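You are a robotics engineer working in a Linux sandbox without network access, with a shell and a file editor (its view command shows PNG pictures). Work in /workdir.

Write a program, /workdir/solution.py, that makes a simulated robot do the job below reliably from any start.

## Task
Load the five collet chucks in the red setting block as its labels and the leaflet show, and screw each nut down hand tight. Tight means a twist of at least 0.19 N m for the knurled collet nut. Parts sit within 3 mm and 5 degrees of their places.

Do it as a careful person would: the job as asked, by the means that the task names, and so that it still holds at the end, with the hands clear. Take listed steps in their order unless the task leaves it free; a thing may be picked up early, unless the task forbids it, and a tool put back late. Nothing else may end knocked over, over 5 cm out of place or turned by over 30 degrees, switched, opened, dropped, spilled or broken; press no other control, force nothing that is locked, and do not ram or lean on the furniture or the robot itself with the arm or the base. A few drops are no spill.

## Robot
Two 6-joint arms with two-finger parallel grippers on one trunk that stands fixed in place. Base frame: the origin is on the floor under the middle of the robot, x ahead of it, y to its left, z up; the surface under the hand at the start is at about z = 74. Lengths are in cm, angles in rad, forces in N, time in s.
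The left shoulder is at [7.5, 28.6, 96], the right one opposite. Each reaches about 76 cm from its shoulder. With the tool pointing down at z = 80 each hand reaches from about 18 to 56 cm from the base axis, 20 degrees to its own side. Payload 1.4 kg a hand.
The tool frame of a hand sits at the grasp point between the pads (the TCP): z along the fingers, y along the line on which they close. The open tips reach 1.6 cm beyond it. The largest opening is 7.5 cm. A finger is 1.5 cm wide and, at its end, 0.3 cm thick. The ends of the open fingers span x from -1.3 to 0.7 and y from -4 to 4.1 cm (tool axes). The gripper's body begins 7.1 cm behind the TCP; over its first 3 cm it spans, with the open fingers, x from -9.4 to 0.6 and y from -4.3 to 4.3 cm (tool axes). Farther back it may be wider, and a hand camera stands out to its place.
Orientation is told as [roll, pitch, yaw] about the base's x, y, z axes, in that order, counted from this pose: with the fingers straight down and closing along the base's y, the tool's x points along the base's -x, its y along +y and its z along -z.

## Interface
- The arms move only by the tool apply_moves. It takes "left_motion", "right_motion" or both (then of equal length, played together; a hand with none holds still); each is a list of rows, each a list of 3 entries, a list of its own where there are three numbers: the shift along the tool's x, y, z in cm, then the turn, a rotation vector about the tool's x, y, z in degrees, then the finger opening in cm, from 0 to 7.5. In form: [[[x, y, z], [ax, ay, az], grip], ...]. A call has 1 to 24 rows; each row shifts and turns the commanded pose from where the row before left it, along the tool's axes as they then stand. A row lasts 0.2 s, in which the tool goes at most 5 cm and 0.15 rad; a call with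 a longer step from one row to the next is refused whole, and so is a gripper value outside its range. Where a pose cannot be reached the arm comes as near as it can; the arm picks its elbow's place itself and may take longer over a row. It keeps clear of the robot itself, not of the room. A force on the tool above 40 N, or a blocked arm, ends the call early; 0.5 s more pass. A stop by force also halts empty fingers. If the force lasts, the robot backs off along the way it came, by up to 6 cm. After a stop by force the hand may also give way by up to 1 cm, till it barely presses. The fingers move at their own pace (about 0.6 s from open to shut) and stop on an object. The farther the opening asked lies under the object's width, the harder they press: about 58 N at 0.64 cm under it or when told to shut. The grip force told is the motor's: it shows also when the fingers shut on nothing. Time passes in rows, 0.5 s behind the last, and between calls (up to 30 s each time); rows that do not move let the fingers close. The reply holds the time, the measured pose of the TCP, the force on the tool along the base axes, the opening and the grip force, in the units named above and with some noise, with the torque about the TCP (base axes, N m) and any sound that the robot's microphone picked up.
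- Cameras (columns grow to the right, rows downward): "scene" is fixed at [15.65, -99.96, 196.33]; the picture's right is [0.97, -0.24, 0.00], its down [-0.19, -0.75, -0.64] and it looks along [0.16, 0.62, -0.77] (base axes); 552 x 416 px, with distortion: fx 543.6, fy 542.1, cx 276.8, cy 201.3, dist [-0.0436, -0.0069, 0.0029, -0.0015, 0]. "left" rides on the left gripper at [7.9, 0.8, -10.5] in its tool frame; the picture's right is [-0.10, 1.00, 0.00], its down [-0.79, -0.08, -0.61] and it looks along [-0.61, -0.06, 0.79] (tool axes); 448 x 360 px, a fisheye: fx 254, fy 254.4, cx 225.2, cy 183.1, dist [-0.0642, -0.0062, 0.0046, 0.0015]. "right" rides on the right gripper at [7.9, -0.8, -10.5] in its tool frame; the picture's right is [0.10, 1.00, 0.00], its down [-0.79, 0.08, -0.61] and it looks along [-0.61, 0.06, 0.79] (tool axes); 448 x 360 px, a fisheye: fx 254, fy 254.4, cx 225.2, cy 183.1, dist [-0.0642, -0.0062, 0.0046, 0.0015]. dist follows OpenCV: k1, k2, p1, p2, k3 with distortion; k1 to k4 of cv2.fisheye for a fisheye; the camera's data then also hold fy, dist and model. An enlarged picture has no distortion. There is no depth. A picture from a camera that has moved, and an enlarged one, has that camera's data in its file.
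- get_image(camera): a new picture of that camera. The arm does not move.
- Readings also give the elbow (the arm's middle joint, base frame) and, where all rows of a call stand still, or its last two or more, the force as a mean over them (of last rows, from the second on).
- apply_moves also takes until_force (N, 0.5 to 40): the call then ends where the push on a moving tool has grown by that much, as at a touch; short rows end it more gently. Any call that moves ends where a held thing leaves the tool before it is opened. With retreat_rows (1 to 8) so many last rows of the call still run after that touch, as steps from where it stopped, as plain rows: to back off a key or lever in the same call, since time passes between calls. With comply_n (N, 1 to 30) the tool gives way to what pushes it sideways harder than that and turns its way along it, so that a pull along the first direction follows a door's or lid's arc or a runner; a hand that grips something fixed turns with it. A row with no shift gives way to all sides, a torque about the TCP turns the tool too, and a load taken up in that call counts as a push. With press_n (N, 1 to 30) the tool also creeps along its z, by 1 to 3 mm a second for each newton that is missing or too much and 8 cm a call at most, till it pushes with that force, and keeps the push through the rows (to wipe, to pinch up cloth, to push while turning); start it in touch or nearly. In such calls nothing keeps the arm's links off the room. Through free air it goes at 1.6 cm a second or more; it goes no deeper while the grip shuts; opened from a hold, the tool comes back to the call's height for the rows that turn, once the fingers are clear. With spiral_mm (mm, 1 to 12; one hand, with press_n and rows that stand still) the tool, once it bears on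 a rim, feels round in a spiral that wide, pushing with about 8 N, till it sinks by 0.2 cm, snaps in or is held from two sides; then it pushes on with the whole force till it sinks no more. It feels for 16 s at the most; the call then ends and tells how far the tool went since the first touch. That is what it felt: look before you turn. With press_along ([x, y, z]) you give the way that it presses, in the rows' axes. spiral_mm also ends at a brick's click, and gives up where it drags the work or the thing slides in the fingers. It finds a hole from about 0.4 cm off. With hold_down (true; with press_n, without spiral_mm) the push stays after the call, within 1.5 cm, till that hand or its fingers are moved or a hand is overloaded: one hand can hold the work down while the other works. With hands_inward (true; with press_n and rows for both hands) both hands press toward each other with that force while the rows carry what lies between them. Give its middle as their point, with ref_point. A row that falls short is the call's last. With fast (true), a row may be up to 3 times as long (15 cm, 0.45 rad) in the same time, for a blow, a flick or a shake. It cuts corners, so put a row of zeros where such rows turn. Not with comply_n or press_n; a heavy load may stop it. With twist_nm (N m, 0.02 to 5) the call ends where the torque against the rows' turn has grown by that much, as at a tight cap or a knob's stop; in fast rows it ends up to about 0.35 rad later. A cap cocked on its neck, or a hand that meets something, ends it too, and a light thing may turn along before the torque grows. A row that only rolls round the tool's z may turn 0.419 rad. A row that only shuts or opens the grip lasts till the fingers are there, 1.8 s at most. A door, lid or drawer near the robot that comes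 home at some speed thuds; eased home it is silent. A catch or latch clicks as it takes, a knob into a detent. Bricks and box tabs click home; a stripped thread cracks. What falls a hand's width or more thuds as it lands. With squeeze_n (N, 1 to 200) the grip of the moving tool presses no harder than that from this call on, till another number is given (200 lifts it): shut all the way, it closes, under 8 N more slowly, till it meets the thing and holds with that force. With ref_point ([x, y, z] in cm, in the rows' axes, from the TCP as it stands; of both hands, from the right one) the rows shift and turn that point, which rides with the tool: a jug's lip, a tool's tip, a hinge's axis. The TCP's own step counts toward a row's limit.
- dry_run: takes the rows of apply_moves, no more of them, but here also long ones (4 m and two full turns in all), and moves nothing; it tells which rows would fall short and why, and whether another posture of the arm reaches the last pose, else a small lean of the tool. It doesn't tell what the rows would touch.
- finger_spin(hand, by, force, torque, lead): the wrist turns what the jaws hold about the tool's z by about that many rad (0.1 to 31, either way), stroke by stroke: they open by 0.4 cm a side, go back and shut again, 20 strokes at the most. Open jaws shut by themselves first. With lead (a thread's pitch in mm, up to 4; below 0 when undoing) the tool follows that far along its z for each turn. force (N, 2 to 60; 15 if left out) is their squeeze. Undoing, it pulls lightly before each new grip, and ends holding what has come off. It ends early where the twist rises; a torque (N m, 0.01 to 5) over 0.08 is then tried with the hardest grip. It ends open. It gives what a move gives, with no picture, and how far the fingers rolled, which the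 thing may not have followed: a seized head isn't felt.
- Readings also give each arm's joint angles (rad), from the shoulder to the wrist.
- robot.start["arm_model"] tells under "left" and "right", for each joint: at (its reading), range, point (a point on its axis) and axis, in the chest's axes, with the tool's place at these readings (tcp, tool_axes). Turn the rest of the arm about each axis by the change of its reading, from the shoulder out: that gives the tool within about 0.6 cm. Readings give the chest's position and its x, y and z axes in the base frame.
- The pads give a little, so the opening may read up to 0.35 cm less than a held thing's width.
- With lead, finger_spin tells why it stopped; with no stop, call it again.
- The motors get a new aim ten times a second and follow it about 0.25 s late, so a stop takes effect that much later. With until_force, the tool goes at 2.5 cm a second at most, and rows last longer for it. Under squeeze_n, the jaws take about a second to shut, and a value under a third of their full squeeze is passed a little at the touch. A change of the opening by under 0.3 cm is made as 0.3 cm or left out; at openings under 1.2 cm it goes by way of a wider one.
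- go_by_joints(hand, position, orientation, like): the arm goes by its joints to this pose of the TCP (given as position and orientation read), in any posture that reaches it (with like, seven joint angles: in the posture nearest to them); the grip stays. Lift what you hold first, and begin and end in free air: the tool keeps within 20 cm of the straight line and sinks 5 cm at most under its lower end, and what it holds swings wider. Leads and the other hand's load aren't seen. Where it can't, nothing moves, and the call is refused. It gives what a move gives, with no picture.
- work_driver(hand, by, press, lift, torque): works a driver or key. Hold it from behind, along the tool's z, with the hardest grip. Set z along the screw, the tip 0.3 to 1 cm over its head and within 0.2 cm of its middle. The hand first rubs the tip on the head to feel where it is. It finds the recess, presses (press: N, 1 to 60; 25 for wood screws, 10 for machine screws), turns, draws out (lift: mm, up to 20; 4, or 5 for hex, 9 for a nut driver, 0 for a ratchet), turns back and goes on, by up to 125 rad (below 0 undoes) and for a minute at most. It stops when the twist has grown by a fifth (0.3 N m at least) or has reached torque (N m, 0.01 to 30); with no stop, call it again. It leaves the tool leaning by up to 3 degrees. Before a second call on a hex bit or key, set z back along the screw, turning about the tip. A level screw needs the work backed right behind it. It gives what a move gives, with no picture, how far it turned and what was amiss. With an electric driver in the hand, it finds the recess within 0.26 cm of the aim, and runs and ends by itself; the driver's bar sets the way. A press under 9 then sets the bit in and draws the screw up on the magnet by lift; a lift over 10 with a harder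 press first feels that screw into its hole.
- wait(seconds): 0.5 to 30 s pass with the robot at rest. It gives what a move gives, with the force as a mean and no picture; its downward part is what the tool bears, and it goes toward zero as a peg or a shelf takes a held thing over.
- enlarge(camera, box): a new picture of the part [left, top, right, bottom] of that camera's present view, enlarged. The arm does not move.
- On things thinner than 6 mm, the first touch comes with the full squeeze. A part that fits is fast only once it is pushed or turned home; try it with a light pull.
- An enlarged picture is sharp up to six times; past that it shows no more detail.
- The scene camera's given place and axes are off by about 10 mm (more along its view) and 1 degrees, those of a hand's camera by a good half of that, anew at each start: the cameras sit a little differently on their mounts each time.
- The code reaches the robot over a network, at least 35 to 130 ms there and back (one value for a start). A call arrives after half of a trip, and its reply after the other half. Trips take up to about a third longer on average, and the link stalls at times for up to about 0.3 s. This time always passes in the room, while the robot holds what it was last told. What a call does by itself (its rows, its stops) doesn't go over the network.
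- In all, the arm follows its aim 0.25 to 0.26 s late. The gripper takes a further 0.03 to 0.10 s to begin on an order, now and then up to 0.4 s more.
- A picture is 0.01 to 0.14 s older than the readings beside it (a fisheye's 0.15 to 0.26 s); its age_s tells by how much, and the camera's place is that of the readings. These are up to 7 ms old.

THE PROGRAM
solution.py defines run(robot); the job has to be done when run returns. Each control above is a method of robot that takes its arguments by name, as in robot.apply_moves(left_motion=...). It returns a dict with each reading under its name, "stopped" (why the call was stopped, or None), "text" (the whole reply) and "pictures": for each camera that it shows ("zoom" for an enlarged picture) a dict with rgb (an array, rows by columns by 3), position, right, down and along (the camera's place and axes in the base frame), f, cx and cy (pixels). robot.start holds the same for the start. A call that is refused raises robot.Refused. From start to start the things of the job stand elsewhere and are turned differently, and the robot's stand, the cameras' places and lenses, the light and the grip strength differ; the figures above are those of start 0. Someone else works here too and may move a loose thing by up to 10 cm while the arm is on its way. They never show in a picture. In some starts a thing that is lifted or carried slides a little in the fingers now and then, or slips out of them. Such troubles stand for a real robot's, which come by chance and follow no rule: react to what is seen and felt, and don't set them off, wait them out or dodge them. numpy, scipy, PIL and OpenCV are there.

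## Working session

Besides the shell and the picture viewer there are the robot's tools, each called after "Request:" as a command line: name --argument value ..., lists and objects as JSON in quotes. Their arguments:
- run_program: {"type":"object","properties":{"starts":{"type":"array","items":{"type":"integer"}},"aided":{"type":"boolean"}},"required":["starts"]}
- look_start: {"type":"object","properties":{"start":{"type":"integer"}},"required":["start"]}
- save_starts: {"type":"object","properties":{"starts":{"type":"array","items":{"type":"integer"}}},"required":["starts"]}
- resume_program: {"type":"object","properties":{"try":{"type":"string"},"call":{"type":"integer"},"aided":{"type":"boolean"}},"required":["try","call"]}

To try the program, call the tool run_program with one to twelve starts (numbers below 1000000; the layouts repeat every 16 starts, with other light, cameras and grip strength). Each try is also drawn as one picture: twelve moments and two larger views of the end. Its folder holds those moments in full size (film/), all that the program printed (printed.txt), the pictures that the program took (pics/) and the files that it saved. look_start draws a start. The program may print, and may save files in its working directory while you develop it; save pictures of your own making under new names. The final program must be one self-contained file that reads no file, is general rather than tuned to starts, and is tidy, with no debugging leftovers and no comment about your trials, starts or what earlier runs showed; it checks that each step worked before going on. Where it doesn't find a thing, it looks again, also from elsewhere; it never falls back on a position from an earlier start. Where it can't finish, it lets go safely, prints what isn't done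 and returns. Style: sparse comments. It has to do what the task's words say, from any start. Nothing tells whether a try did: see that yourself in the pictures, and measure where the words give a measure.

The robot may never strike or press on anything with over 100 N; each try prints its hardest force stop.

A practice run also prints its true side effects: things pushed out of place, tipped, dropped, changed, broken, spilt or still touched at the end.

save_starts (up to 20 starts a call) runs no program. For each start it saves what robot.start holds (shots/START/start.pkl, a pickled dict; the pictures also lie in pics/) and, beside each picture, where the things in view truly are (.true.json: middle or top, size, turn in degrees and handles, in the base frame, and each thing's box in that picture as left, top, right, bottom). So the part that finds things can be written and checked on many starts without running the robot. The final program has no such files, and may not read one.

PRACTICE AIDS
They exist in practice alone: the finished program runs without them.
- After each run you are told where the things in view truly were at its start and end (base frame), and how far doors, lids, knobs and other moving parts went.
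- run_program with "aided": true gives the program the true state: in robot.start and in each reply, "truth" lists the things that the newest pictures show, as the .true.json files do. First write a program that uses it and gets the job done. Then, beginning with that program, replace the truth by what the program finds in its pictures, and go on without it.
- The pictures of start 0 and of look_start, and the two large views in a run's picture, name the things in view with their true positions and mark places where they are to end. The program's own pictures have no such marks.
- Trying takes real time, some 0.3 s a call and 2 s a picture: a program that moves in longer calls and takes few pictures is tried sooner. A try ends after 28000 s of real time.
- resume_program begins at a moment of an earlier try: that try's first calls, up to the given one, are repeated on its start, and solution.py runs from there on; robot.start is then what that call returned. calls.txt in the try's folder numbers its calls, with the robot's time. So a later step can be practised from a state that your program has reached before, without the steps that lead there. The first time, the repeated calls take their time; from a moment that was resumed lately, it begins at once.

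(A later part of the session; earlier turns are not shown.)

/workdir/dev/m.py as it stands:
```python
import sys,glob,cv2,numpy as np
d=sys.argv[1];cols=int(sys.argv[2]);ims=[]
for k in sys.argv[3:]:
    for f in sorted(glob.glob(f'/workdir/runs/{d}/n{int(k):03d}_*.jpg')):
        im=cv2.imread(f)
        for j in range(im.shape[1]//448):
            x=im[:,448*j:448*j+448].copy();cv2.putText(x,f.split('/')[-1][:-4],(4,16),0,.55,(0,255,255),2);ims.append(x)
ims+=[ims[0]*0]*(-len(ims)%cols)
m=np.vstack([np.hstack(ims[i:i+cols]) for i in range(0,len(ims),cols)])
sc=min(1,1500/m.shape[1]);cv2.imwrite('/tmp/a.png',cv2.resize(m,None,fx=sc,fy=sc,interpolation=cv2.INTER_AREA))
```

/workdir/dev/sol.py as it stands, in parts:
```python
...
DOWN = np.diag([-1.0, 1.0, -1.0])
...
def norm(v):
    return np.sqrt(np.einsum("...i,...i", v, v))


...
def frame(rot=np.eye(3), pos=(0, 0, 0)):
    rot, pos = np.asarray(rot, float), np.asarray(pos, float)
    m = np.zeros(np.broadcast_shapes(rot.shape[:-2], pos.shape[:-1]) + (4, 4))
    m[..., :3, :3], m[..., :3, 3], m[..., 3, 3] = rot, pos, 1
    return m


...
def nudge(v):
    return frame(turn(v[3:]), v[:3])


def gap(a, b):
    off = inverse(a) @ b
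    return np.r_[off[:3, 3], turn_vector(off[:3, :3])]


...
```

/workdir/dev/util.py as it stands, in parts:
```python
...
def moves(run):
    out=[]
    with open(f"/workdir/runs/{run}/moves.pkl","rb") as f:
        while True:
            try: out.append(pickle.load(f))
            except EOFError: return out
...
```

```bash
cd /workdir/runs; f(){ grep -E "surround|twist |tightened|locate|TROUBLE" | grep -v "  call" | sed -E 's/stopped in row ([0-9]+) \((right|left) hand\): the (held|torque).*/STOP \1 \3/; s/ r[0-9]+ c[0-9]+//' | cut -c1-110; }; awk '/MOVE nut/{n++} n>=1' 019_start16/log.txt | f; echo; awk '/MOVE nut/{n++} n==2||n==3' 019_start30/log.txt | f
```

```text
[614 t861] n144_locate 0.77 0.50 [-0.03 -0.03  0.14] [-0.01 -0.02  1.  ]
[617 t869] n145_surround right 2.86 -143.24 0.72 [-0.08  0.04  0.05]
[624 t882] twist 3.39 -143.24 -142.65 -0.06 [ 3.8 -1.1  1.3] [-0.05  0.18  0.08] None
[629 t896] twist 3.44 -143.24 -142.64 -0.07 [-1.8  0.   1.4] [-0.07  0.12  0.04] None
[634 t910] twist 3.44 -143.24 -142.64 -0.04 [2.8 0.5 1. ] [ 0.01 -0.05  0.08] None
[639 t924] twist 3.39 -143.24 -142.69 -0.10 [-3.8 -1.5 -0.1] [ 0.09 -0.07  0.03] None
[644 t939] twist 3.39 -143.24 -142.94 -0.09 [4.  1.7 1.1] [-0.05  0.13  0.01] None
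[649 t954] twist 3.44 -143.24 -142.66 -0.09 [-1.  -0.3  0.3] [ 0.06 -0.09  0.06] None
[654 t968] twist 3.47 -143.24 -142.56 -0.06 [-2.4 -1.2  0.5] [-0.08  0.08  0.08] None
[659 t982] twist 3.42 -143.24 -142.56 -0.10 [3.  0.4 0.6] [-0.07  0.07  0.08] None
[664 t996] twist 3.39 -143.24 -142.85 -0.05 [3.7 1.4 0.9] [ 0.08 -0.04  0.11] None
[669 t1011] twist 3.44 -143.24 -142.21 -0.12 [-9.5 -3.7  0.5] [ 0.09 -0.18  0.27] None
[674 t1029] twist 3.42 -143.24 -142.39 -0.05 [-3.3 -1.8 -0.9] [-0.06  0.02  0.21] None
[678 t1045] twist 1.12 -143.24 -120.29 0.67 [6.6 0.2 0.7] [0.03 0.   0.02] STOP 23 held
[678 t1045] TROUBLE STOP 23 held
[684 t1050] n146_locate 0.86 0.71 [ 0.01  0.01 -0.51] [-0.02  0.01  1.  ]
[687 t1057] n147_surround right 3.22 -143.24 0.74 [-0.    0.13  0.21]
[693 t1072] twist 3.39 -143.24 -142.11 -0.24 [-3.4 -2.3  0.2] [-0.02  0.02  0.22] None
[698 t1089] twist 0.87 -143.24 -144.68 0.44 [-2.9 -1.   0.1] [ 0.05 -0.02  0.09] STOP 4 held
[698 t1089] TROUBLE STOP 4 held
[704 t1094] n148_locate 0.88 0.70 [ 0.03 -0.03 -0.56] [-0.01  0.02  1.  ]
[707 t1101] n149_surround right 4.18 -143.24 0.80 [-0.    0.02  0.03]
[713 t1117] twist 3.47 -143.24 -141.77 -0.24 [-3.5 -1.  -0.4] [0.07 0.04 0.2 ] None
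[717 t1130] twist 1.74 -143.24 -86.00 0.49 [ 1.8 -1.5 -3.5] [0.01 0.   0.09] STOP 17 held
[717 t1130] TROUBLE STOP 17 held
[723 t1135] n150_locate 0.86 0.71 [ 0.02  0.01 -0.51] [-0.02  0.    1.  ]
[725 t1140] n151_surround right 5.36 -143.24 0.79 [-0.11  0.02 -0.01]
[730 t1154] twist 0.50 -143.24 -113.39 0.73 [5.5 0.1 0.9] [ 0.03 -0.01 -0.07] STOP 22 held
[730 t1154] TROUBLE STOP 22 held
[736 t1159] n152_locate 0.84 0.73 [ 0.04 -0.04 -0.59] [-0.01  0.02  1.  ]
[739 t1166] n153_surround right 5.25 -143.24 0.79 [-0.04  0.01 -0.  ]
[745 t1180] twist 3.47 -143.24 -142.14 -0.06 [-9.1 -2.5  0.2] [ 0.   -0.03  0.21] None
[749 t1196] twist 0.64 -143.24 -126.26 0.44 [-7.7 -2.1  0.5] [-0.01 -0.05  0.02] STOP 24 held
[749 t1196] TROUBLE STOP 24 held
[755 t1201] n154_locate 0.83 0.71 [ 0.03 -0.02 -0.58] [-0.01  0.02  1.  ]
[758 t1208] n155_surround right 6.04 -143.24 0.72 [ 0.01 -0.03 -0.04]
[763 t1221] twist 0.67 -143.24 -118.18 0.70 [-3.1 -2.1 -0.4] [-0.03 -0.02  0.04] STOP 23 held
[763 t1221] TROUBLE STOP 23 held
[769 t1226] n156_locate 0.91 0.67 [ 0.02 -0.01 -0.55] [-0.01  0.02  1.  ]
[771 t1232] n157_surround right 5.77 -143.24 0.80 [-0.03  0.03  0.04]
[776 t1247] twist 3.44 -143.24 -141.91 -0.20 [-5.2 -1.3 -0.8] [ 0.06 -0.04  0.29] None
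[780 t1260] twist 0.67 -143.24 -57.13 0.39 [7.  2.3 0.9] [ 0.03  0.07 -0.06] STOP 12 held
[780 t1260] TROUBLE STOP 12 held
[786 t1265] n158_locate 0.90 0.71 [-0.01 -0.02 -0.44] [-0.01 -0.    1.  ]
[788 t1270] n159_surround right 6.92 -143.24 0.75 [0.05 0.   0.02]
[792 t1282] twist 0.56 -143.24 -126.19 0.62 [-2.7 -1.8  0.4] [0.06 0.05 0.05] STOP 24 held
[792 t1282] TROUBLE STOP 24 held
[798 t1286] n160_locate 0.87 0.67 [ 0.04 -0.04 -0.6 ] [-0.01  0.02  1.  ]
[801 t1294] n161_surround right 7.24 -120.00 0.74 [-0.09 -0.03 -0.05]
[806 t1309] twist 0.70 -120.00 -120.21 1.36 [-0.5 -0.6 -0.9] [-0.02 -0.08 -0.04] STOP 24 held
[806 t1309] TROUBLE STOP 24 held

[788 t1174] n169_locate 0.74 0.58 [ 0.06 -0.03  0.05] [-0.01  0.    1.  ]
[791 t1183] n170_surround left 3.61 -108.00 0.88 [ 0.08 -0.    0.17]
[796 t1193] twist 3.40 -108.00 -107.45 -0.08 [ 1.8  0.8 -0.3] [-0.05  0.06  0.07] None
[800 t1205] twist 3.48 -108.00 -107.60 -0.08 [-5.   1.8 -0.4] [-0.02 -0.02  0.13] None
[804 t1217] twist 3.37 -108.00 -107.41 -0.09 [-4.8  1.3 -0.1] [-0.03  0.02  0.11] None
[808 t1228] twist 3.48 -108.00 -107.61 -0.09 [-11.9   2.5  -0.2] [ 0.   -0.17  0.08] None
[812 t1240] twist 3.37 -108.00 -107.16 -0.06 [-4.   0.9 -0.6] [0.04 0.04 0.08] None
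[816 t1252] twist 3.48 -108.00 -107.57 -0.12 [-6.2  1.6 -0.5] [0.01 0.03 0.12] None
[820 t1264] twist 3.37 -108.00 -107.42 -0.11 [-11.5   2.1   1. ] [ 0.03 -0.2   0.08] None
[824 t1276] twist 3.48 -108.00 -107.52 -0.10 [-12.6   2.1   0.3] [ 0.11 -0.17  0.08] None
[828 t1288] twist 3.37 -108.00 -107.57 -0.08 [-5.7  0.5  0.6] [ 0.05 -0.05  0.11] None
[832 t1300] twist 3.48 -108.00 -107.72 -0.11 [-10.7   3.1   0.2] [-0.01 -0.1   0.06] None
[836 t1314] twist 3.37 -108.00 -107.43 -0.08 [-11.4   2.8   0.8] [ 0.05 -0.18  0.07] None
[840 t1326] twist 3.48 -108.00 -107.42 -0.11 [-6.7  0.7  0.3] [ 0.04 -0.18  0.08] None
[844 t1338] twist 3.37 -108.00 -107.54 -0.09 [-6.2  1.4 -0.5] [ 0.01 -0.17  0.08] None
[848 t1351] twist 3.44 -108.00 -106.70 -0.05 [-2.   0.1 -0.4] [ 0.03 -0.01  0.2 ] None
[852 t1365] twist 3.18 -108.00 -108.48 0.04 [-2.8 -0.1  0.9] [ 0.01 -0.1   0.01] None
[856 t1379] twist 3.40 -108.00 -106.79 -0.04 [-11.6   1.4   0.6] [ 0.08 -0.04  0.25] None
[860 t1395] twist 3.40 -108.00 -106.51 -0.06 [-4.6  1.1 -0.1] [ 0.04 -0.04  0.19] None
[864 t1410] twist 3.40 -108.00 -106.65 -0.08 [-10.2   1.8   0. ] [ 0.04 -0.17  0.26] None
[868 t1419] twist 3.40 -108.00 -29.57 -0.03 [-3.4  2.2 -2.1] [ 0.13 -0.06 -0.08] STOP 8 torque
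[872 t1424] twist 3.44 -108.00 -3.20 -0.05 [-7.1  4.4 -2.9] [ 0.04 -0.12 -0.12] STOP 4 torque
[878 t1429] n171_locate 0.83 0.70 [ 0.1   0.05 -0.64] [-0.01 -0.01  1.  ]
[878 t1429] tightened 2 5.46 -0.64
[910 t1467] n181_locate 0.87 0.58 [0.06 0.   0.01] [-0.  0.  1.]
[913 t1477] n182_surround right 3.62 -108.00 0.69 [-0.11  0.11  0.2 ]
[919 t1488] twist 3.48 -108.00 -107.14 -0.04 [-1.1 -0.9  0.3] [-0.04  0.07  0.05] None
[923 t1500] twist 3.37 -108.00 -107.30 -0.11 [-4.7 -1.4  0. ] [ 0.07 -0.02  0.05] None
[927 t1511] twist 3.48 -108.00 -107.84 -0.09 [-5.9 -3.4  0.1] [ 0.13 -0.11  0.07] None
[931 t1522] twist 3.37 -108.00 -107.62 -0.08 [-4.2 -2.6  0.5] [ 0.01 -0.04  0.06] None
[935 t1534] twist 3.48 -108.00 -107.48 -0.12 [-5.6 -2.5  0.1] [ 0.   -0.1   0.13] None
[939 t1545] twist 3.37 -108.00 -107.50 -0.05 [ 0.4 -1.3  0.5] [ 0.15 -0.1   0.09] None
[943 t1557] twist 3.48 -108.00 -107.23 -0.03 [ 1.  -0.8  1. ] [0.02 0.06 0.12] None
[947 t1568] twist 3.40 -108.00 -107.42 -0.07 [-3.8 -2.5 -0.2] [ 0.04 -0.06  0.07] None
[951 t1580] twist 3.44 -108.00 -107.65 -0.10 [-4.9 -2.5 -0.5] [ 0.11 -0.09  0.08] None
[955 t1591] twist 3.37 -108.00 -107.46 -0.10 [-5.6 -3.6  0.3] [ 0.07 -0.1   0.08] None
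[959 t1602] twist 3.48 -108.00 -107.66 -0.14 [-5.9 -2.8  0.2] [0.   0.01 0.06] None
[963 t1614] twist 3.37 -108.00 -107.84 -0.16 [-10.1  -5.3  -0.3] [ 0.17 -0.1   0.07] None
[967 t1626] twist 3.48 -108.00 -107.70 -0.05 [3.7 3.4 1. ] [ 0.07 -0.01  0.08] None
[971 t1638] twist 3.44 -108.00 -107.01 -0.03 [ 1.1 -0.5 -0.5] [0.02 0.06 0.18] None
[975 t1654] twist 3.40 -108.00 -107.30 -0.03 [-9.9 -4.9 -0.4] [ 0.16 -0.11  0.23] None
[979 t1668] twist 3.40 -108.00 -106.50 -0.10 [-10.6  -6.2   0.4] [ 0.15 -0.02  0.29] None
[983 t1683] twist 3.44 -108.00 -107.03 -0.03 [ 1.9 -0.3  1.2] [0.08 0.   0.21] None
[987 t1698] twist 0.78 -108.00 -108.29 0.85 [-0.8  0.  -0.2] [ 0.01 -0.05 -0.01] STOP 22 held
[987 t1698] TROUBLE STOP 22 held
[993 t1703] n183_locate 0.81 0.60 [ 0.12 -0.05 -0.65] [-0.    0.01  1.  ]
[996 t1710] n184_surround right 4.10 -108.00 0.70 [0.02 0.03 0.15]
[1002 t1722] twist 3.48 -108.00 -107.12 -0.03 [-3.3 -2.2  0. ] [0.05 0.   0.17] None
[1006 t1737] twist 3.37 -108.00 -108.01 0.19 [-2.3 -3.1 -0.9] [ 0.   -0.01  0.14] None
[1010 t1745] twist 3.37 -108.00 -5.30 -0.06 [-6.2  0.3 -1.8] [ 0.01  0.06 -0.1 ] STOP 3 torque
[1014 t1750] twist 3.37 -108.00 -3.51 -0.00 [-6.5  1.2 -2.3] [ 0.04  0.01 -0.08] STOP 4 torque
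[1020 t1754] n185_locate 0.72 0.72 [ 0.01  0.04 -0.54] [ 0.   -0.01  1.  ]
[1020 t1754] tightened 2 0.62 -0.54
```

```bash
cd /workdir/dev; grep -E "surround|locate" ../runs/019_start16/log.txt | tail -19 | head -4; python3 m.py 019_start30 4 155 156 157 158 159
```

```text
[580 t826 r1468 c66] n132_locate 0.87 0.71 [0.   0.03 0.03] [ 0.   -0.01  1.  ]
[614 t861 r1535 c70] n144_locate 0.77 0.50 [-0.03 -0.03  0.14] [-0.01 -0.02  1.  ]
[617 t869 r1543 c70] n145_surround right 2.86 -143.24 0.72 [-0.08  0.04  0.05]
[684 t1050 r1809 c71] n146_locate 0.86 0.71 [ 0.01  0.01 -0.51] [-0.02  0.01  1.  ]
```

View /tmp/a.png

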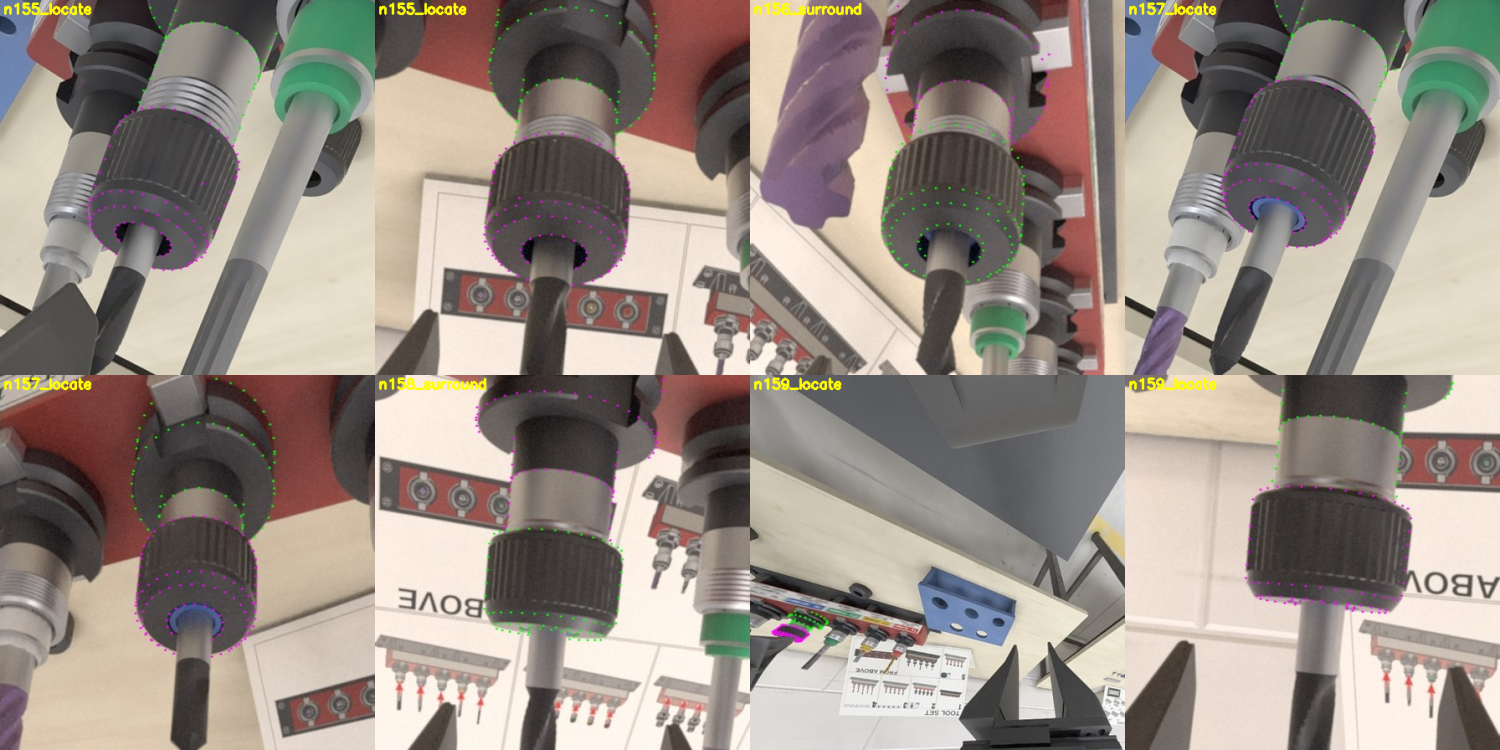

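```bash
cd /workdir/runs; grep -v SAVED 019_start23/log.txt | cut -c1-200 | head -32; echo; grep -v SAVED 019_start17/log.txt | awk -F'[[ ]' '$2>=170 && $2<=235 || /call 203/' | cut -c1-170
```

```text
[37 t41 r134 c30] found (cutter9@[ 53.7 -42.9  79.7] cutter8@[ 53.6 -46.9  78. ] cutter10@[ 54.  -30.8  78.4] cutter6@[ 53.9 -34.8  79.1] cutter12@[ 53.9 -38.8  78.6] chuck@[61.  20.3 76.1] chuck@[42.
[37 t41 r137 c32] MOVE chuck@[42.4 39.1 75.9] left 3.25 to 10 [ 55.99 -11.26  74.75] 10.75 80.00
[39 t76 r168 c32] n001_pregrasp 0.76 [-0.05 -0.2  -0.11]
[44 t82 r175 c32] closed 2.63 2.72 [-0.02 -0.01  0.04 -0.    0.   -0.  ]
[52 t98 r212 c32] n002_guide 0.64
[52 t98 r212 c32] n003_hold 0.60 [ 0.22 -0.1   0.28] [-0.02 -0.09 -0.01]
[53 t101 r216 c32] steer 0 [ 0.02 -0.02  0.2 ] [0.73 0.24 0.  ]
[55 t101 r219 c33] n004_guide 0.63
[55 t101 r219 c33] n005_hold 0.66 [ 0.01  0.05 -0.07] [ 0.51  0.15 -0.02]
[57 t104 r225 c33] steer 1 [ 0.04 -0.06 -0.1 ] [ 0.12 -0.    0.  ]
[58 t106 r228 c33] steer 0 [0.05 0.05 0.01] [-0.04 -0.12  0.  ]
[60 t108 r233 c33] steer 1 [ 0.03 -0.03 -0.02] [0.19 0.11 0.  ]
[65 t114 r245 c33] n006_locate 0.63 0.76 [-0.11 -0.   -0.04] [ 0.01 -0.02  1.  ]
[65 t114 r246 c34] MOVE chuck@[37.8 10.2 75.9] right 4.73 to None [38.3  -0.57 76.3 ] 8.48 70.00
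[68 t124 r258 c34] n007_pregrasp 0.74 [-0.01  0.05 -0.02]
[72 t130 r264 c34] closed 4.55 4.55 [ 0.09  0.09  0.06  0.   -0.   -0.  ]
[76 t138 r280 c34] n008_hold 0.66 [0.08 0.08 0.02] [0.   0.08 0.02]
[78 t141 r284 c34] steer 1 [-0.03 -0.06 -0.06] [-0.4   0.21  0.13]
[80 t143 r288 c35] steer 1 [ 0.01 -0.04  0.21] [-0.49  0.25  0.13]
Traceback (most recent call last):
  File "solution.py", line 2363, in run
    job.work(); break
    ~~~~~~~~^^
  File "solution.py", line 2227, in work
    self.load(kind)
    ~~~~~~~~~^^^^^^
  File "solution.py", line 2204, in load
    self.place_next(kind, stations)
    ~~~~~~~~~~~~~~~^^^^^^^^^^^^^^^^
  File "solution.py", line 2077, in place_next
    return self.search(kind)
           ~~~~~~~~~~~^^^^^^

[170 t302 r572 c44] twist 2.62 -91.26 -89.84 -0.74 [-3.5  0.7 -0.1] [0.   0.03 0.25] None
[175 t306 r580 c44] n032_locate 0.63 0.73 [ 0.08  0.03 -0.17] [-0.01 -0.01  1.  ]
[175 t306 r580 c45] MOVE chuck@[26.6 19.8 76.2] left 1.29 to None [38.26 -3.07 76.3 ] 11.95 90.00
[177 t310 r585 c45] n033_pregrasp 0.64 [ 0.13 -0.02  0.03]
[180 t315 r589 c45] closed 2.62 2.76 [ 0.4  -0.13 -0.12  0.01  0.02 -0.  ]
[184 t320 r600 c45] n034_hold 0.47 [-0.1   0.29 -3.68] [ -0.53 -18.94  -0.1 ]
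[185 t323 r607 c45] steer 0 [ 0.17 -0.29 -0.  ] [-0.05 -0.06  0.26]
[187 t326 r611 c45] steer 1 [-0.01 -0.13  0.38] [0.5  0.65 0.35]
[191 t330 r619 c46] MOVE chuck@[33.9  1.1 76.3] right 0.99 to 6 [51.29 22.25 74.75] 10.39 80.00
[195 t340 r632 c46] n035_pregrasp 0.78 [-0.03  0.13 -0.12]
[200 t346 r639 c46] closed 2.65 2.72 [-0.03 -0.03  0.06  0.   -0.   -0.  ]
  call 203 apply_moves {} -> stopped in row 24 (right hand): the arm was blocked; the commanded pose is now the measured one
[203 t355 r655 c46] TROUBLE stopped in row 24 (right hand): the arm was blocked; the commanded pose is now the measured one
[208 t364 r672 c47] n036_hold 0.49 [ 0.18  0.   -2.3 ] [  0.09 -12.35  -0.03]
[210 t367 r678 c47] steer 1 [-0.03 -0.16 -0.13] [0.49 0.03 0.37]
[212 t369 r683 c47] steer 1 [0.18 0.1  0.51] [-0.32 -0.02  0.63]
[215 t375 r690 c47] MOVE chuck@[ 32.9 -24.6  76.3] right 0.81 to 12 [50.99 -3.34 74.75] 10.44 70.00
[217 t376 r693 c47] n037_pregrasp 0.52 [ 0.38  0.36 -0.1 ]
[222 t382 r700 c47] closed 2.55 2.72 [-0.11 -0.14  0.22  0.   -0.01  0.  ]
[228 t393 r722 c48] n038_guide 0.65
[228 t393 r722 c48] n039_hold 0.55 [1.68 0.48 0.17] [  0.36 -10.52   0.12]
[229 t396 r726 c48] steer 0 [-0.05  0.04 -0.17] [0.63 0.61 0.  ]
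[231 t396 r730 c48] n040_guide 0.62
[231 t396 r731 c49] n041_hold 0.65 [ 0.57 -0.16 -0.13] [-0.02 -3.57 -0.02]
[232 t400 r735 c49] steer 0 [ 0.11 -0.05 -0.12] [0.14 0.4  0.  ]
[234 t400 r738 c49] n042_guide 0.65
[234 t400 r738 c49] n043_hold 0.68 [-0.01 -0.07  0.04] [-0.47 -0.09 -0.  ]
```

```bash
cd /workdir/runs; f(){ grep -E "surround|twist |tightened|locate|TROUBLE|MOVE" | grep -v "  call" | sed -E 's/stopped in row ([0-9]+) \((right|left) hand\): the (held|torque).*/STOP \1 \3/; s/ r[0-9]+ c[0-9]+//' | cut -c1-110; }; awk '/MOVE nut/{n++} n>=1' 019_start17/log.txt | f | tail -42
```

```text
[801 t1248] twist 3.43 -143.24 -142.34 -0.05 [-2.2 -1.4 -0.1] [-0.04  0.05  0.23] None
[806 t1266] twist 3.43 -143.24 -142.14 -0.01 [-3.8 -0.8  0.5] [ 0.05 -0.1   0.26] None
[811 t1284] twist 3.43 -143.24 -141.72 0.04 [ 3.1 -1.7  1.2] [ 0.12 -0.06  0.28] None
[816 t1302] twist 3.43 -143.24 -142.71 -0.04 [-2.3 -0.8  0.1] [0.03 0.01 0.2 ] None
[821 t1318] twist 3.37 -143.24 -141.87 -0.11 [-9.2  0.1  0.9] [ 0.01 -0.19  0.21] None
[826 t1335] twist 3.37 -143.24 -142.18 -0.10 [-3.   0.6  0.6] [ 0.04 -0.14  0.19] None
[830 t1349] twist 0.54 -143.24 -92.07 0.64 [-5.7  0.  -0.6] [ 0.01 -0.07  0.05] STOP 18 held
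[830 t1349] TROUBLE STOP 18 held
[836 t1354] n173_locate 0.85 0.70 [ 0.05  0.   -0.56] [-0.02  0.01  1.  ]
[839 t1361] n174_surround left 4.37 -143.24 0.77 [ 0.08 -0.11 -0.06]
[844 t1376] twist 0.00 -143.24 -126.85 0.61 [ 0.5 -1.  -0.6] [0.   0.02 0.01] STOP 24 held
[844 t1376] TROUBLE STOP 24 held
[850 t1381] n175_locate 0.79 0.78 [ 0.02 -0.01 -0.52] [-0.01  0.02  1.  ]
[851 t1386] TROUBLE out of reach
[853 t1386] n176_locate 0.00 0.19 [ 0.02 -0.05  0.45] [-0.  0.  1.]
[857 t1393] n177_locate 0.37 0.85 [-0.14  0.07 -0.78] [-0.01  0.01  1.  ]
[859 t1399] n178_surround left 5.96 -143.24 0.89 [ 0.12 -0.1   0.01]
[865 t1414] twist 3.43 -143.24 -141.49 -0.04 [-1.7  0.1  0.3] [-0.06  0.13  0.26] None
[870 t1432] twist 3.43 -143.24 -140.72 0.09 [ 4.8 -1.8  3.2] [0.   0.07 0.29] None
[877 t1441] n179_locate 0.85 0.77 [ 0.05  0.05 -0.67] [-0.01 -0.01  1.  ]
[877 t1441] tightened 0 0.78 -0.67
[877 t1441] TROUBLE the nut is not down tight
[879 t1441] n180_locate 0.85 0.75 [ 0.05  0.05 -0.68] [-0.01 -0.01  1.  ]
[881 t1447] n181_surround left 7.92 -143.24 0.80 [-0.04  0.02  0.  ]
[888 t1462] twist 3.47 -143.24 -141.73 -0.11 [-3.4  0.2  0.2] [ 0.03 -0.06  0.17] None
[893 t1479] twist 3.47 -143.24 -141.40 -0.10 [ 4.  -1.9  2.2] [ 0.02 -0.01  0.16] None
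[898 t1496] twist 3.43 -143.24 -141.61 -0.04 [ 6.6 -2.3  2.7] [ 0.02 -0.06  0.19] None
[902 t1508] twist 0.34 -143.24 -50.06 0.38 [-0.2 -0.5 -0.7] [-0.02  0.05  0.03] STOP 11 held
[902 t1508] TROUBLE STOP 11 held
[908 t1512] n182_locate 0.88 0.84 [ 0.1  -0.   -0.71] [-0.02  0.    1.  ]
[910 t1518] n183_surround left 7.33 -143.24 0.85 [ 0.04 -0.05 -0.02]
[917 t1532] twist 3.37 -143.24 -141.79 -0.05 [-3.1 -0.2 -0.1] [-0.01  0.    0.19] None
[922 t1549] twist 3.37 -143.24 -141.56 0.00 [ 2.  -0.7  1.4] [-0.07  0.08  0.22] None
[927 t1565] twist 3.37 -143.24 -141.48 0.02 [ 0.3 -0.2 -0.1] [-0.04 -0.1   0.2 ] None
[934 t1574] n184_locate 0.83 0.77 [ 0.01  0.06 -0.66] [ 0.   -0.02  1.  ]
[934 t1574] tightened 0 1.18 -0.66
[934 t1574] TROUBLE the nut is not down tight
[936 t1574] n185_locate 0.83 0.77 [ 0.01  0.07 -0.67] [ 0.   -0.02  1.  ]
[938 t1579] n186_surround left 8.79 -108.00 0.90 [ 0.06 -0.11  0.08]
[943 t1591] twist 3.47 -108.00 -106.47 -0.08 [-1.7 -0.4 -0.5] [ 0.09 -0.04  0.2 ] None
[947 t1606] twist 0.00 -108.00 -109.08 0.55 [-0.7 -1.6 -0.5] [-0.08  0.06  0.02] STOP 22 held
[947 t1606] TROUBLE STOP 22 held
```

```bash
cd /workdir/dev; sed -n 17,22p util.py; cat > q.py <<'E'
from util import *
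import sys
M=moves(sys.argv[1])
for n,name,kw,r in (M if isinstance(M,list) else M.values()):
    if int(sys.argv[2])<=n<=int(sys.argv[3]):
        h=[h for h in('left','right') if h+'_motion' in kw]
        print(n,name,h,len(kw[h[0]+'_motion']) if h else '',{k:v for k,v in kw.items() if 'motion' not in k})
        for a in h: print('    ',np.array(r[a+'_position']),np.degrees(r[a+'_orientation']).round(),'F',np.array(r[a+'_ft_force']),'T',np.array(r[a+'_torque']),'w',r[a+'_width'],r[a+'_grasp_force'],np.array(r[a+'_joint angles']),(r['stopped'] or '')[:50])
E
cp q.py calls.py; python3 calls.py 019_start17 198 206; python3 m.py 019_start17 4 33 34 35 36 37 38 39
```

```text
def moves(run):
    out=[]
    with open(f"/workdir/runs/{run}/moves.pkl","rb") as f:
        while True:
            try: out.append(pickle.load(f))
            except EOFError: return out
198 apply_moves ['right'] 3 {}
     [30.16  4.29 76.6 ] [ -0.   7. 150.] F [-0.4  0.2  0.8] T [-0.01 -0.04  0.  ] w 3.91 0.2 [ 1.11  0.81  0.    1.6   0.73  1.69 -1.5 ] 
199 apply_moves ['right'] 1 {}
     [30.15  4.24 76.26] [ -0.   7. 150.] F [ 0.2 -1.3  0.5] T [-0.06  0.    0.02] w 3.91 0.1 [ 1.11  0.82  0.    1.6   0.73  1.69 -1.5 ] 
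200 apply_moves ['right'] 1 {'squeeze_n': 200}
     [30.19  4.37 76.3 ] [ -0.   7. 150.] F [-0.4 -0.8  0.8] T [-0.04  0.02  0.02] w 2.65 52.2 [ 1.11  0.81  0.    1.6   0.72  1.69 -1.5 ] 
201 apply_moves ['right'] 5 {}
     [30.38  4.26 76.53] [ -0.   8. 149.] F [ 2.5  3.1 -5.9] T [ 0.14  0.21 -0.05] w 2.65 51.8 [ 1.11  0.81  0.    1.6   0.73  1.7  -1.5 ] 
202 apply_moves ['right'] 3 {}
     [30.32  4.07 77.92] [  0.   8. 149.] F [-0.7  0.  -5.7] T [ 0.09  0.09 -0.01] w 2.65 51.9 [ 1.11  0.78  0.    1.59  0.78  1.7  -1.5 ] 
203 apply_moves ['right'] 24 {}
     [49.61 21.95 98.22] [-23. -69.  46.] F [ 1.4  1.5 -4.6] T [ 0.14 -0.1  -0.05] w 2.65 53.0 [1.   0.99 0.   0.81 0.18 2.16 0.09] stopped in row 24 (right hand): the arm was blocke
204 wait []  {'seconds': 0.5}
205 apply_moves ['right'] 3 {}
     [49.55 22.   98.96] [-23. -68.  46.] F [-5.9 -9.3 -6.8] T [ 0.1  -0.02  0.03] w 2.65 51.8 [1.   1.02 0.   0.71 0.27 2.16 0.09] 
206 apply_moves ['right'] 24 {}
     [ 34.09 -27.81  78.81] [  2.  11. -82.] F [-0.5  0.2 -3.8] T [-0.2   0.02  0.03] w 2.65 52.1 [-0.18  0.4   0.    2.24  0.54  1.38  1.25] 
```

View /tmp/a.png

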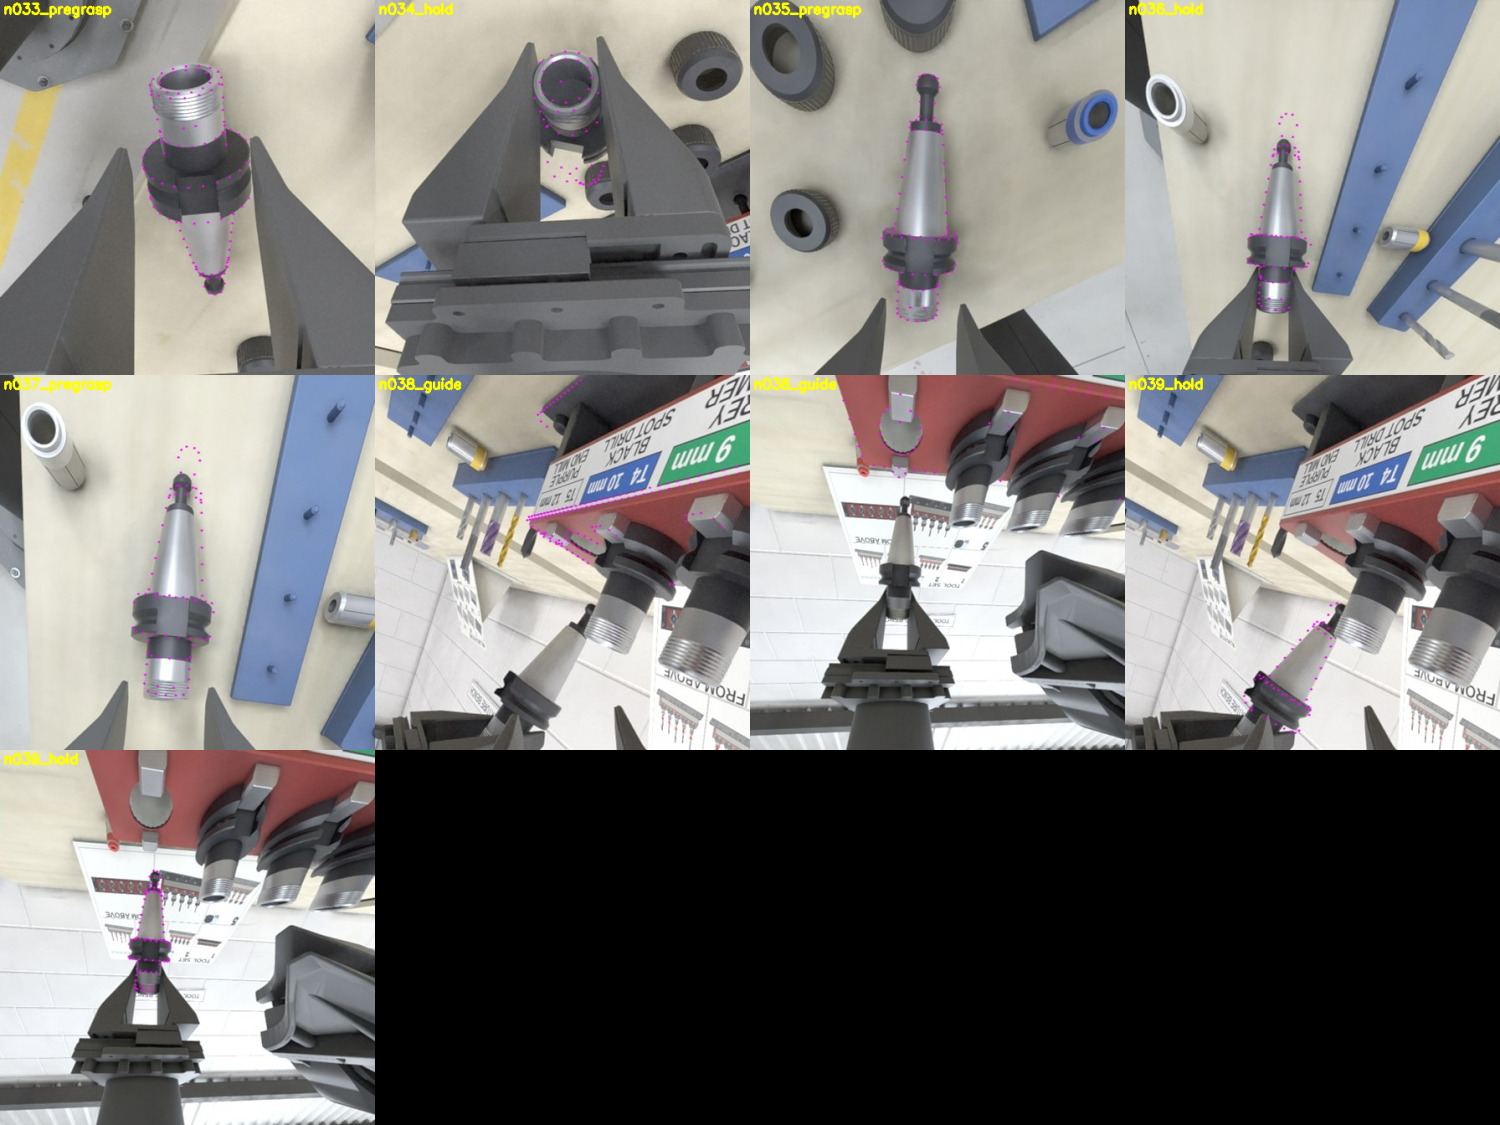

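```bash
cd /workdir/dev; cat > q.py <<'E'
from util import *
import sys
for run in sys.argv[1:]:
    M=moves(run);cmd={};out=[]
    P=lambda r,h:frame(Rotation.from_euler('xyz',r[h+'_orientation']).as_matrix()@DOWN,r[h+'_position'])
    for n,name,kw,r in M:
        for h in('left','right'):
            if h not in cmd: cmd[h]=P(r,h);continue
            if h+'_motion' in kw:
                for d,a,g in kw[h+'_motion']: cmd[h]=cmd[h]@nudge(np.r_[d,np.radians(a)])
                g=gap(P(r,h),cmd[h]);out.append((norm(g[:3]),np.degrees(norm(g[3:])),n,h,len(kw[h+'_motion']),(r['stopped'] or '')[-70:-45]))
                if r['stopped'] or 'out of reach' in r['text']: cmd[h]=P(r,h)
    print(run)
    for o in sorted([o for o in out if 'torque' not in o[5] and 'left the' not in o[5]])[::-1][:7]: print('  %.2f %.1f'%o[:2],*o[2:])
E
python3 q.py 019_start17 019_start16 019_start30; python3 - <<'E'
import sys;sys.path.insert(0,'/workdir/dev')
from util import *
for n,name,kw,r in moves('019_start17'):
    if n==203: print(r['text'][:900])
E
```

```text
019_start17
  15.05 45.9 851 left 24 
  10.70 19.2 203 right 24 hand): the arm was blocke
  5.31 7.8 425 right 3 
  5.05 7.7 955 right 1 
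  5.01 4.4 210 right 1 
  4.99 4.4 209 right 9 
  4.96 4.3 223 right 5 
019_start16
  7.02 10.7 201 left 3 
  6.92 10.6 202 left 1 
  6.75 10.3 200 left 9 
  6.29 10.6 207 left 6 
  6.28 10.6 196 left 23 
  6.19 10.5 208 left 3 
  5.93 10.1 205 left 4 
019_start30
  6.27 9.7 147 right 3 
  6.07 9.8 146 right 9 
  5.16 9.5 209 right 1 
  5.16 9.6 208 right 7 
  5.08 9.1 229 right 24 
  5.05 9.6 230 right 3 
  5.05 9.7 204 right 6 
clock: 354.8
left_position: [19.37, 38.44, 103.34]
left_orientation: [0.023, -0.34, 0.557]
left_ft_force: [-0.5, 0.0, 0.4]
left_torque: [0.02, 0.02, -0.01]
left_width: 3.88
left_grasp_force: 0.0
left_joint angles: [-0.538, -0.543, 0.0, 1.997, 1.349, 1.6, 0.017]
left_elbow: [-4.0, 24.0, 118.61]
right_position: [49.61, 21.95, 98.22]
right_orientation: [-0.4, -1.203, 0.799]
right_ft_force: [1.4, 1.5, -4.6]
right_torque: [0.14, -0.1, -0.05]
right_width: 2.65
right_grasp_force: 53.0
right_joint angles: [1.005, 0.993, 0.0, 0.805, 0.183, 2.162, 0.089]
right_elbow: [18.91, -9.61, 110.4]
right joints allow a turn about the tool's z of: [1.92, -2.094]
chest position: [0.01, 0.0, 96.0]
chest axes: [[1.0, 0.0, -0.0001], [0.0, 1.0, 0.0], [0.0001, 0.0, 1.0]]
stops so far: 1
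stopped in row 24 (right hand): the arm was blocked; the commanded pose is now the measured one
```

```bash
cd /workdir/dev; python3 - <<'E'
from util import *
M=moves('019_start17')
for n,name,kw,r in M:
    if n in(848,851): print(n,name,[ (k,len(v)) for k,v in kw.items() if 'motion' in k]);print(r['text'][:1300] if n==851 else (r['left_joint angles'],r['left_position'],r['right_joint angles'],r['right_position']))
for n,name,kw,r in M:
    if n==851: 
        for row in kw['left_motion']: print(np.round(row[0],1),np.round(row[1],1),end=' | ')
E
ls ../runs/019_start17/film | head -20; python3 m.py 019_start23 3 7 8; ls ../runs/019_start23/pics | tail -3
```

```text
848 apply_moves [('left_motion', 6)]
([0.129, 0.616, 0.0, 1.211, 1.08, 1.229, -0.998], [51.12, 22.05, 92.94], [-0.522, -0.553, 0.0, 2.005, 1.328, 1.546, -0.026], [20.13, -37.75, 103.3])
851 apply_moves [('left_motion', 24)]
clock: 1386.0
left_position: [21.02, 24.66, 127.45]
left_orientation: [0.412, -1.356, -0.764]
left_ft_force: [0.1, -0.8, 3.1]
left_torque: [-0.03, -0.05, -0.07]
left_width: 4.69
left_grasp_force: 0.0
left_joint angles: [0.974, -0.824, 0.0, 1.504, 1.131, 2.187, 0.054]
left_elbow: [-3.78, 44.4, 113.88]
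left hand out of reach, approached as far as the arm can: row 16 (row 16: the arm can't take that pose from this posture; short by 1.0 cm and 0.035 rad)
right_position: [20.12, -37.76, 103.3]
right_orientation: [0.016, -0.363, -0.494]
right_ft_force: [-0.9, 0.5, -0.1]
right_torque: [-0.04, -0.03, -0.02]
right_width: 1.97
right_grasp_force: 0.0
right_joint angles: [-0.522, -0.553, 0.0, 2.004, 1.328, 1.546, -0.026]
right_elbow: [-4.31, -24.11, 118.49]
left joints allow a turn about the tool's z of: [0.175, 0.0]
chest position: [0.0, 0.0, 96.0]
chest axes: [[1.0, 0.0, 0.0], [0.0, 1.0, 0.0], [0.0, 0.0, 1.0]]
stops so far: 1
[-0.2  0.  -0.5] [-0. -0.  0.] | [-0.5  0.  -1.2] [0. 0. 0.] | [-0.5 -0.1 -1.2] [-0.2 -0.1 -0.1] | [-0.6 -0.3 -1.2] [-1.5 -0.4 -0.4] | [-0.7 -0.5 -1.5] [-1.9 -0.5 -0.6] | [-1.3 -1.  -3. ] [-3.8 -1.3 -1.2] | [-1.4 -1.3 -3.8] [-4.7 -2.2 -1.8] | [-1.1 -1.3 -3.9] [-4.6 -2.8 -2.1] | [-0.9 -1.2 -4. ] [-4.4 -3.4 -2.4] | [-0.7 -1.2 -4. ] [-4.1 -4.  -2.8] | [-0.4 -1.1 -4.1] [-3.8 -4.6 -3.2] | [-0.2 -0.9 -4.1] [-3.4 -5.1 -3.7] | [-0.  -0.7 -4. ] [-2.8 -5.4 -4. ] | [ 0.1 -0.4 -3.8] [-2.2 -5.5 -4.3] | [ 0.2 -0.2 -3.6] [-1.6 -5.5 -4.5] | [ 0.2  0.1 -3.4] [-1.1 -5.5 -4.7] | [ 0.2  0.3 -3.2] [-0.6 -5.4 -5. ] | [ 0.   0.2 -1.5] [-0.6 -2.5 -4.8] | [ 0.2 -0.5  3.3] [-2.5  5.8 -3.7] | [ 0.2 -0.4  3.4] [-2.9  5.6 -3.8] | [ 0.2 -0.4  3.4] [-3.2  5.3 -3.9] | [ 0.2 -0.3  3.5] [-3.6  5.  -3.9] | [ 0.2 -0.2  3.6] [-3.9  4.7 -4. ] | [ 0.1 -0.2  3.7] [-4.1  4.5 -4.1] | 00_0s.png
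01_39s.png
02_130s.png
03_184s.png
04_263s.png
05_375s.png
06_582s.png
07_796s.png
08_984s.png
09_1159s.png
10_1430s.png
11_1620s.png
093_zoom.png
102_zoom.json
102_zoom.png
```

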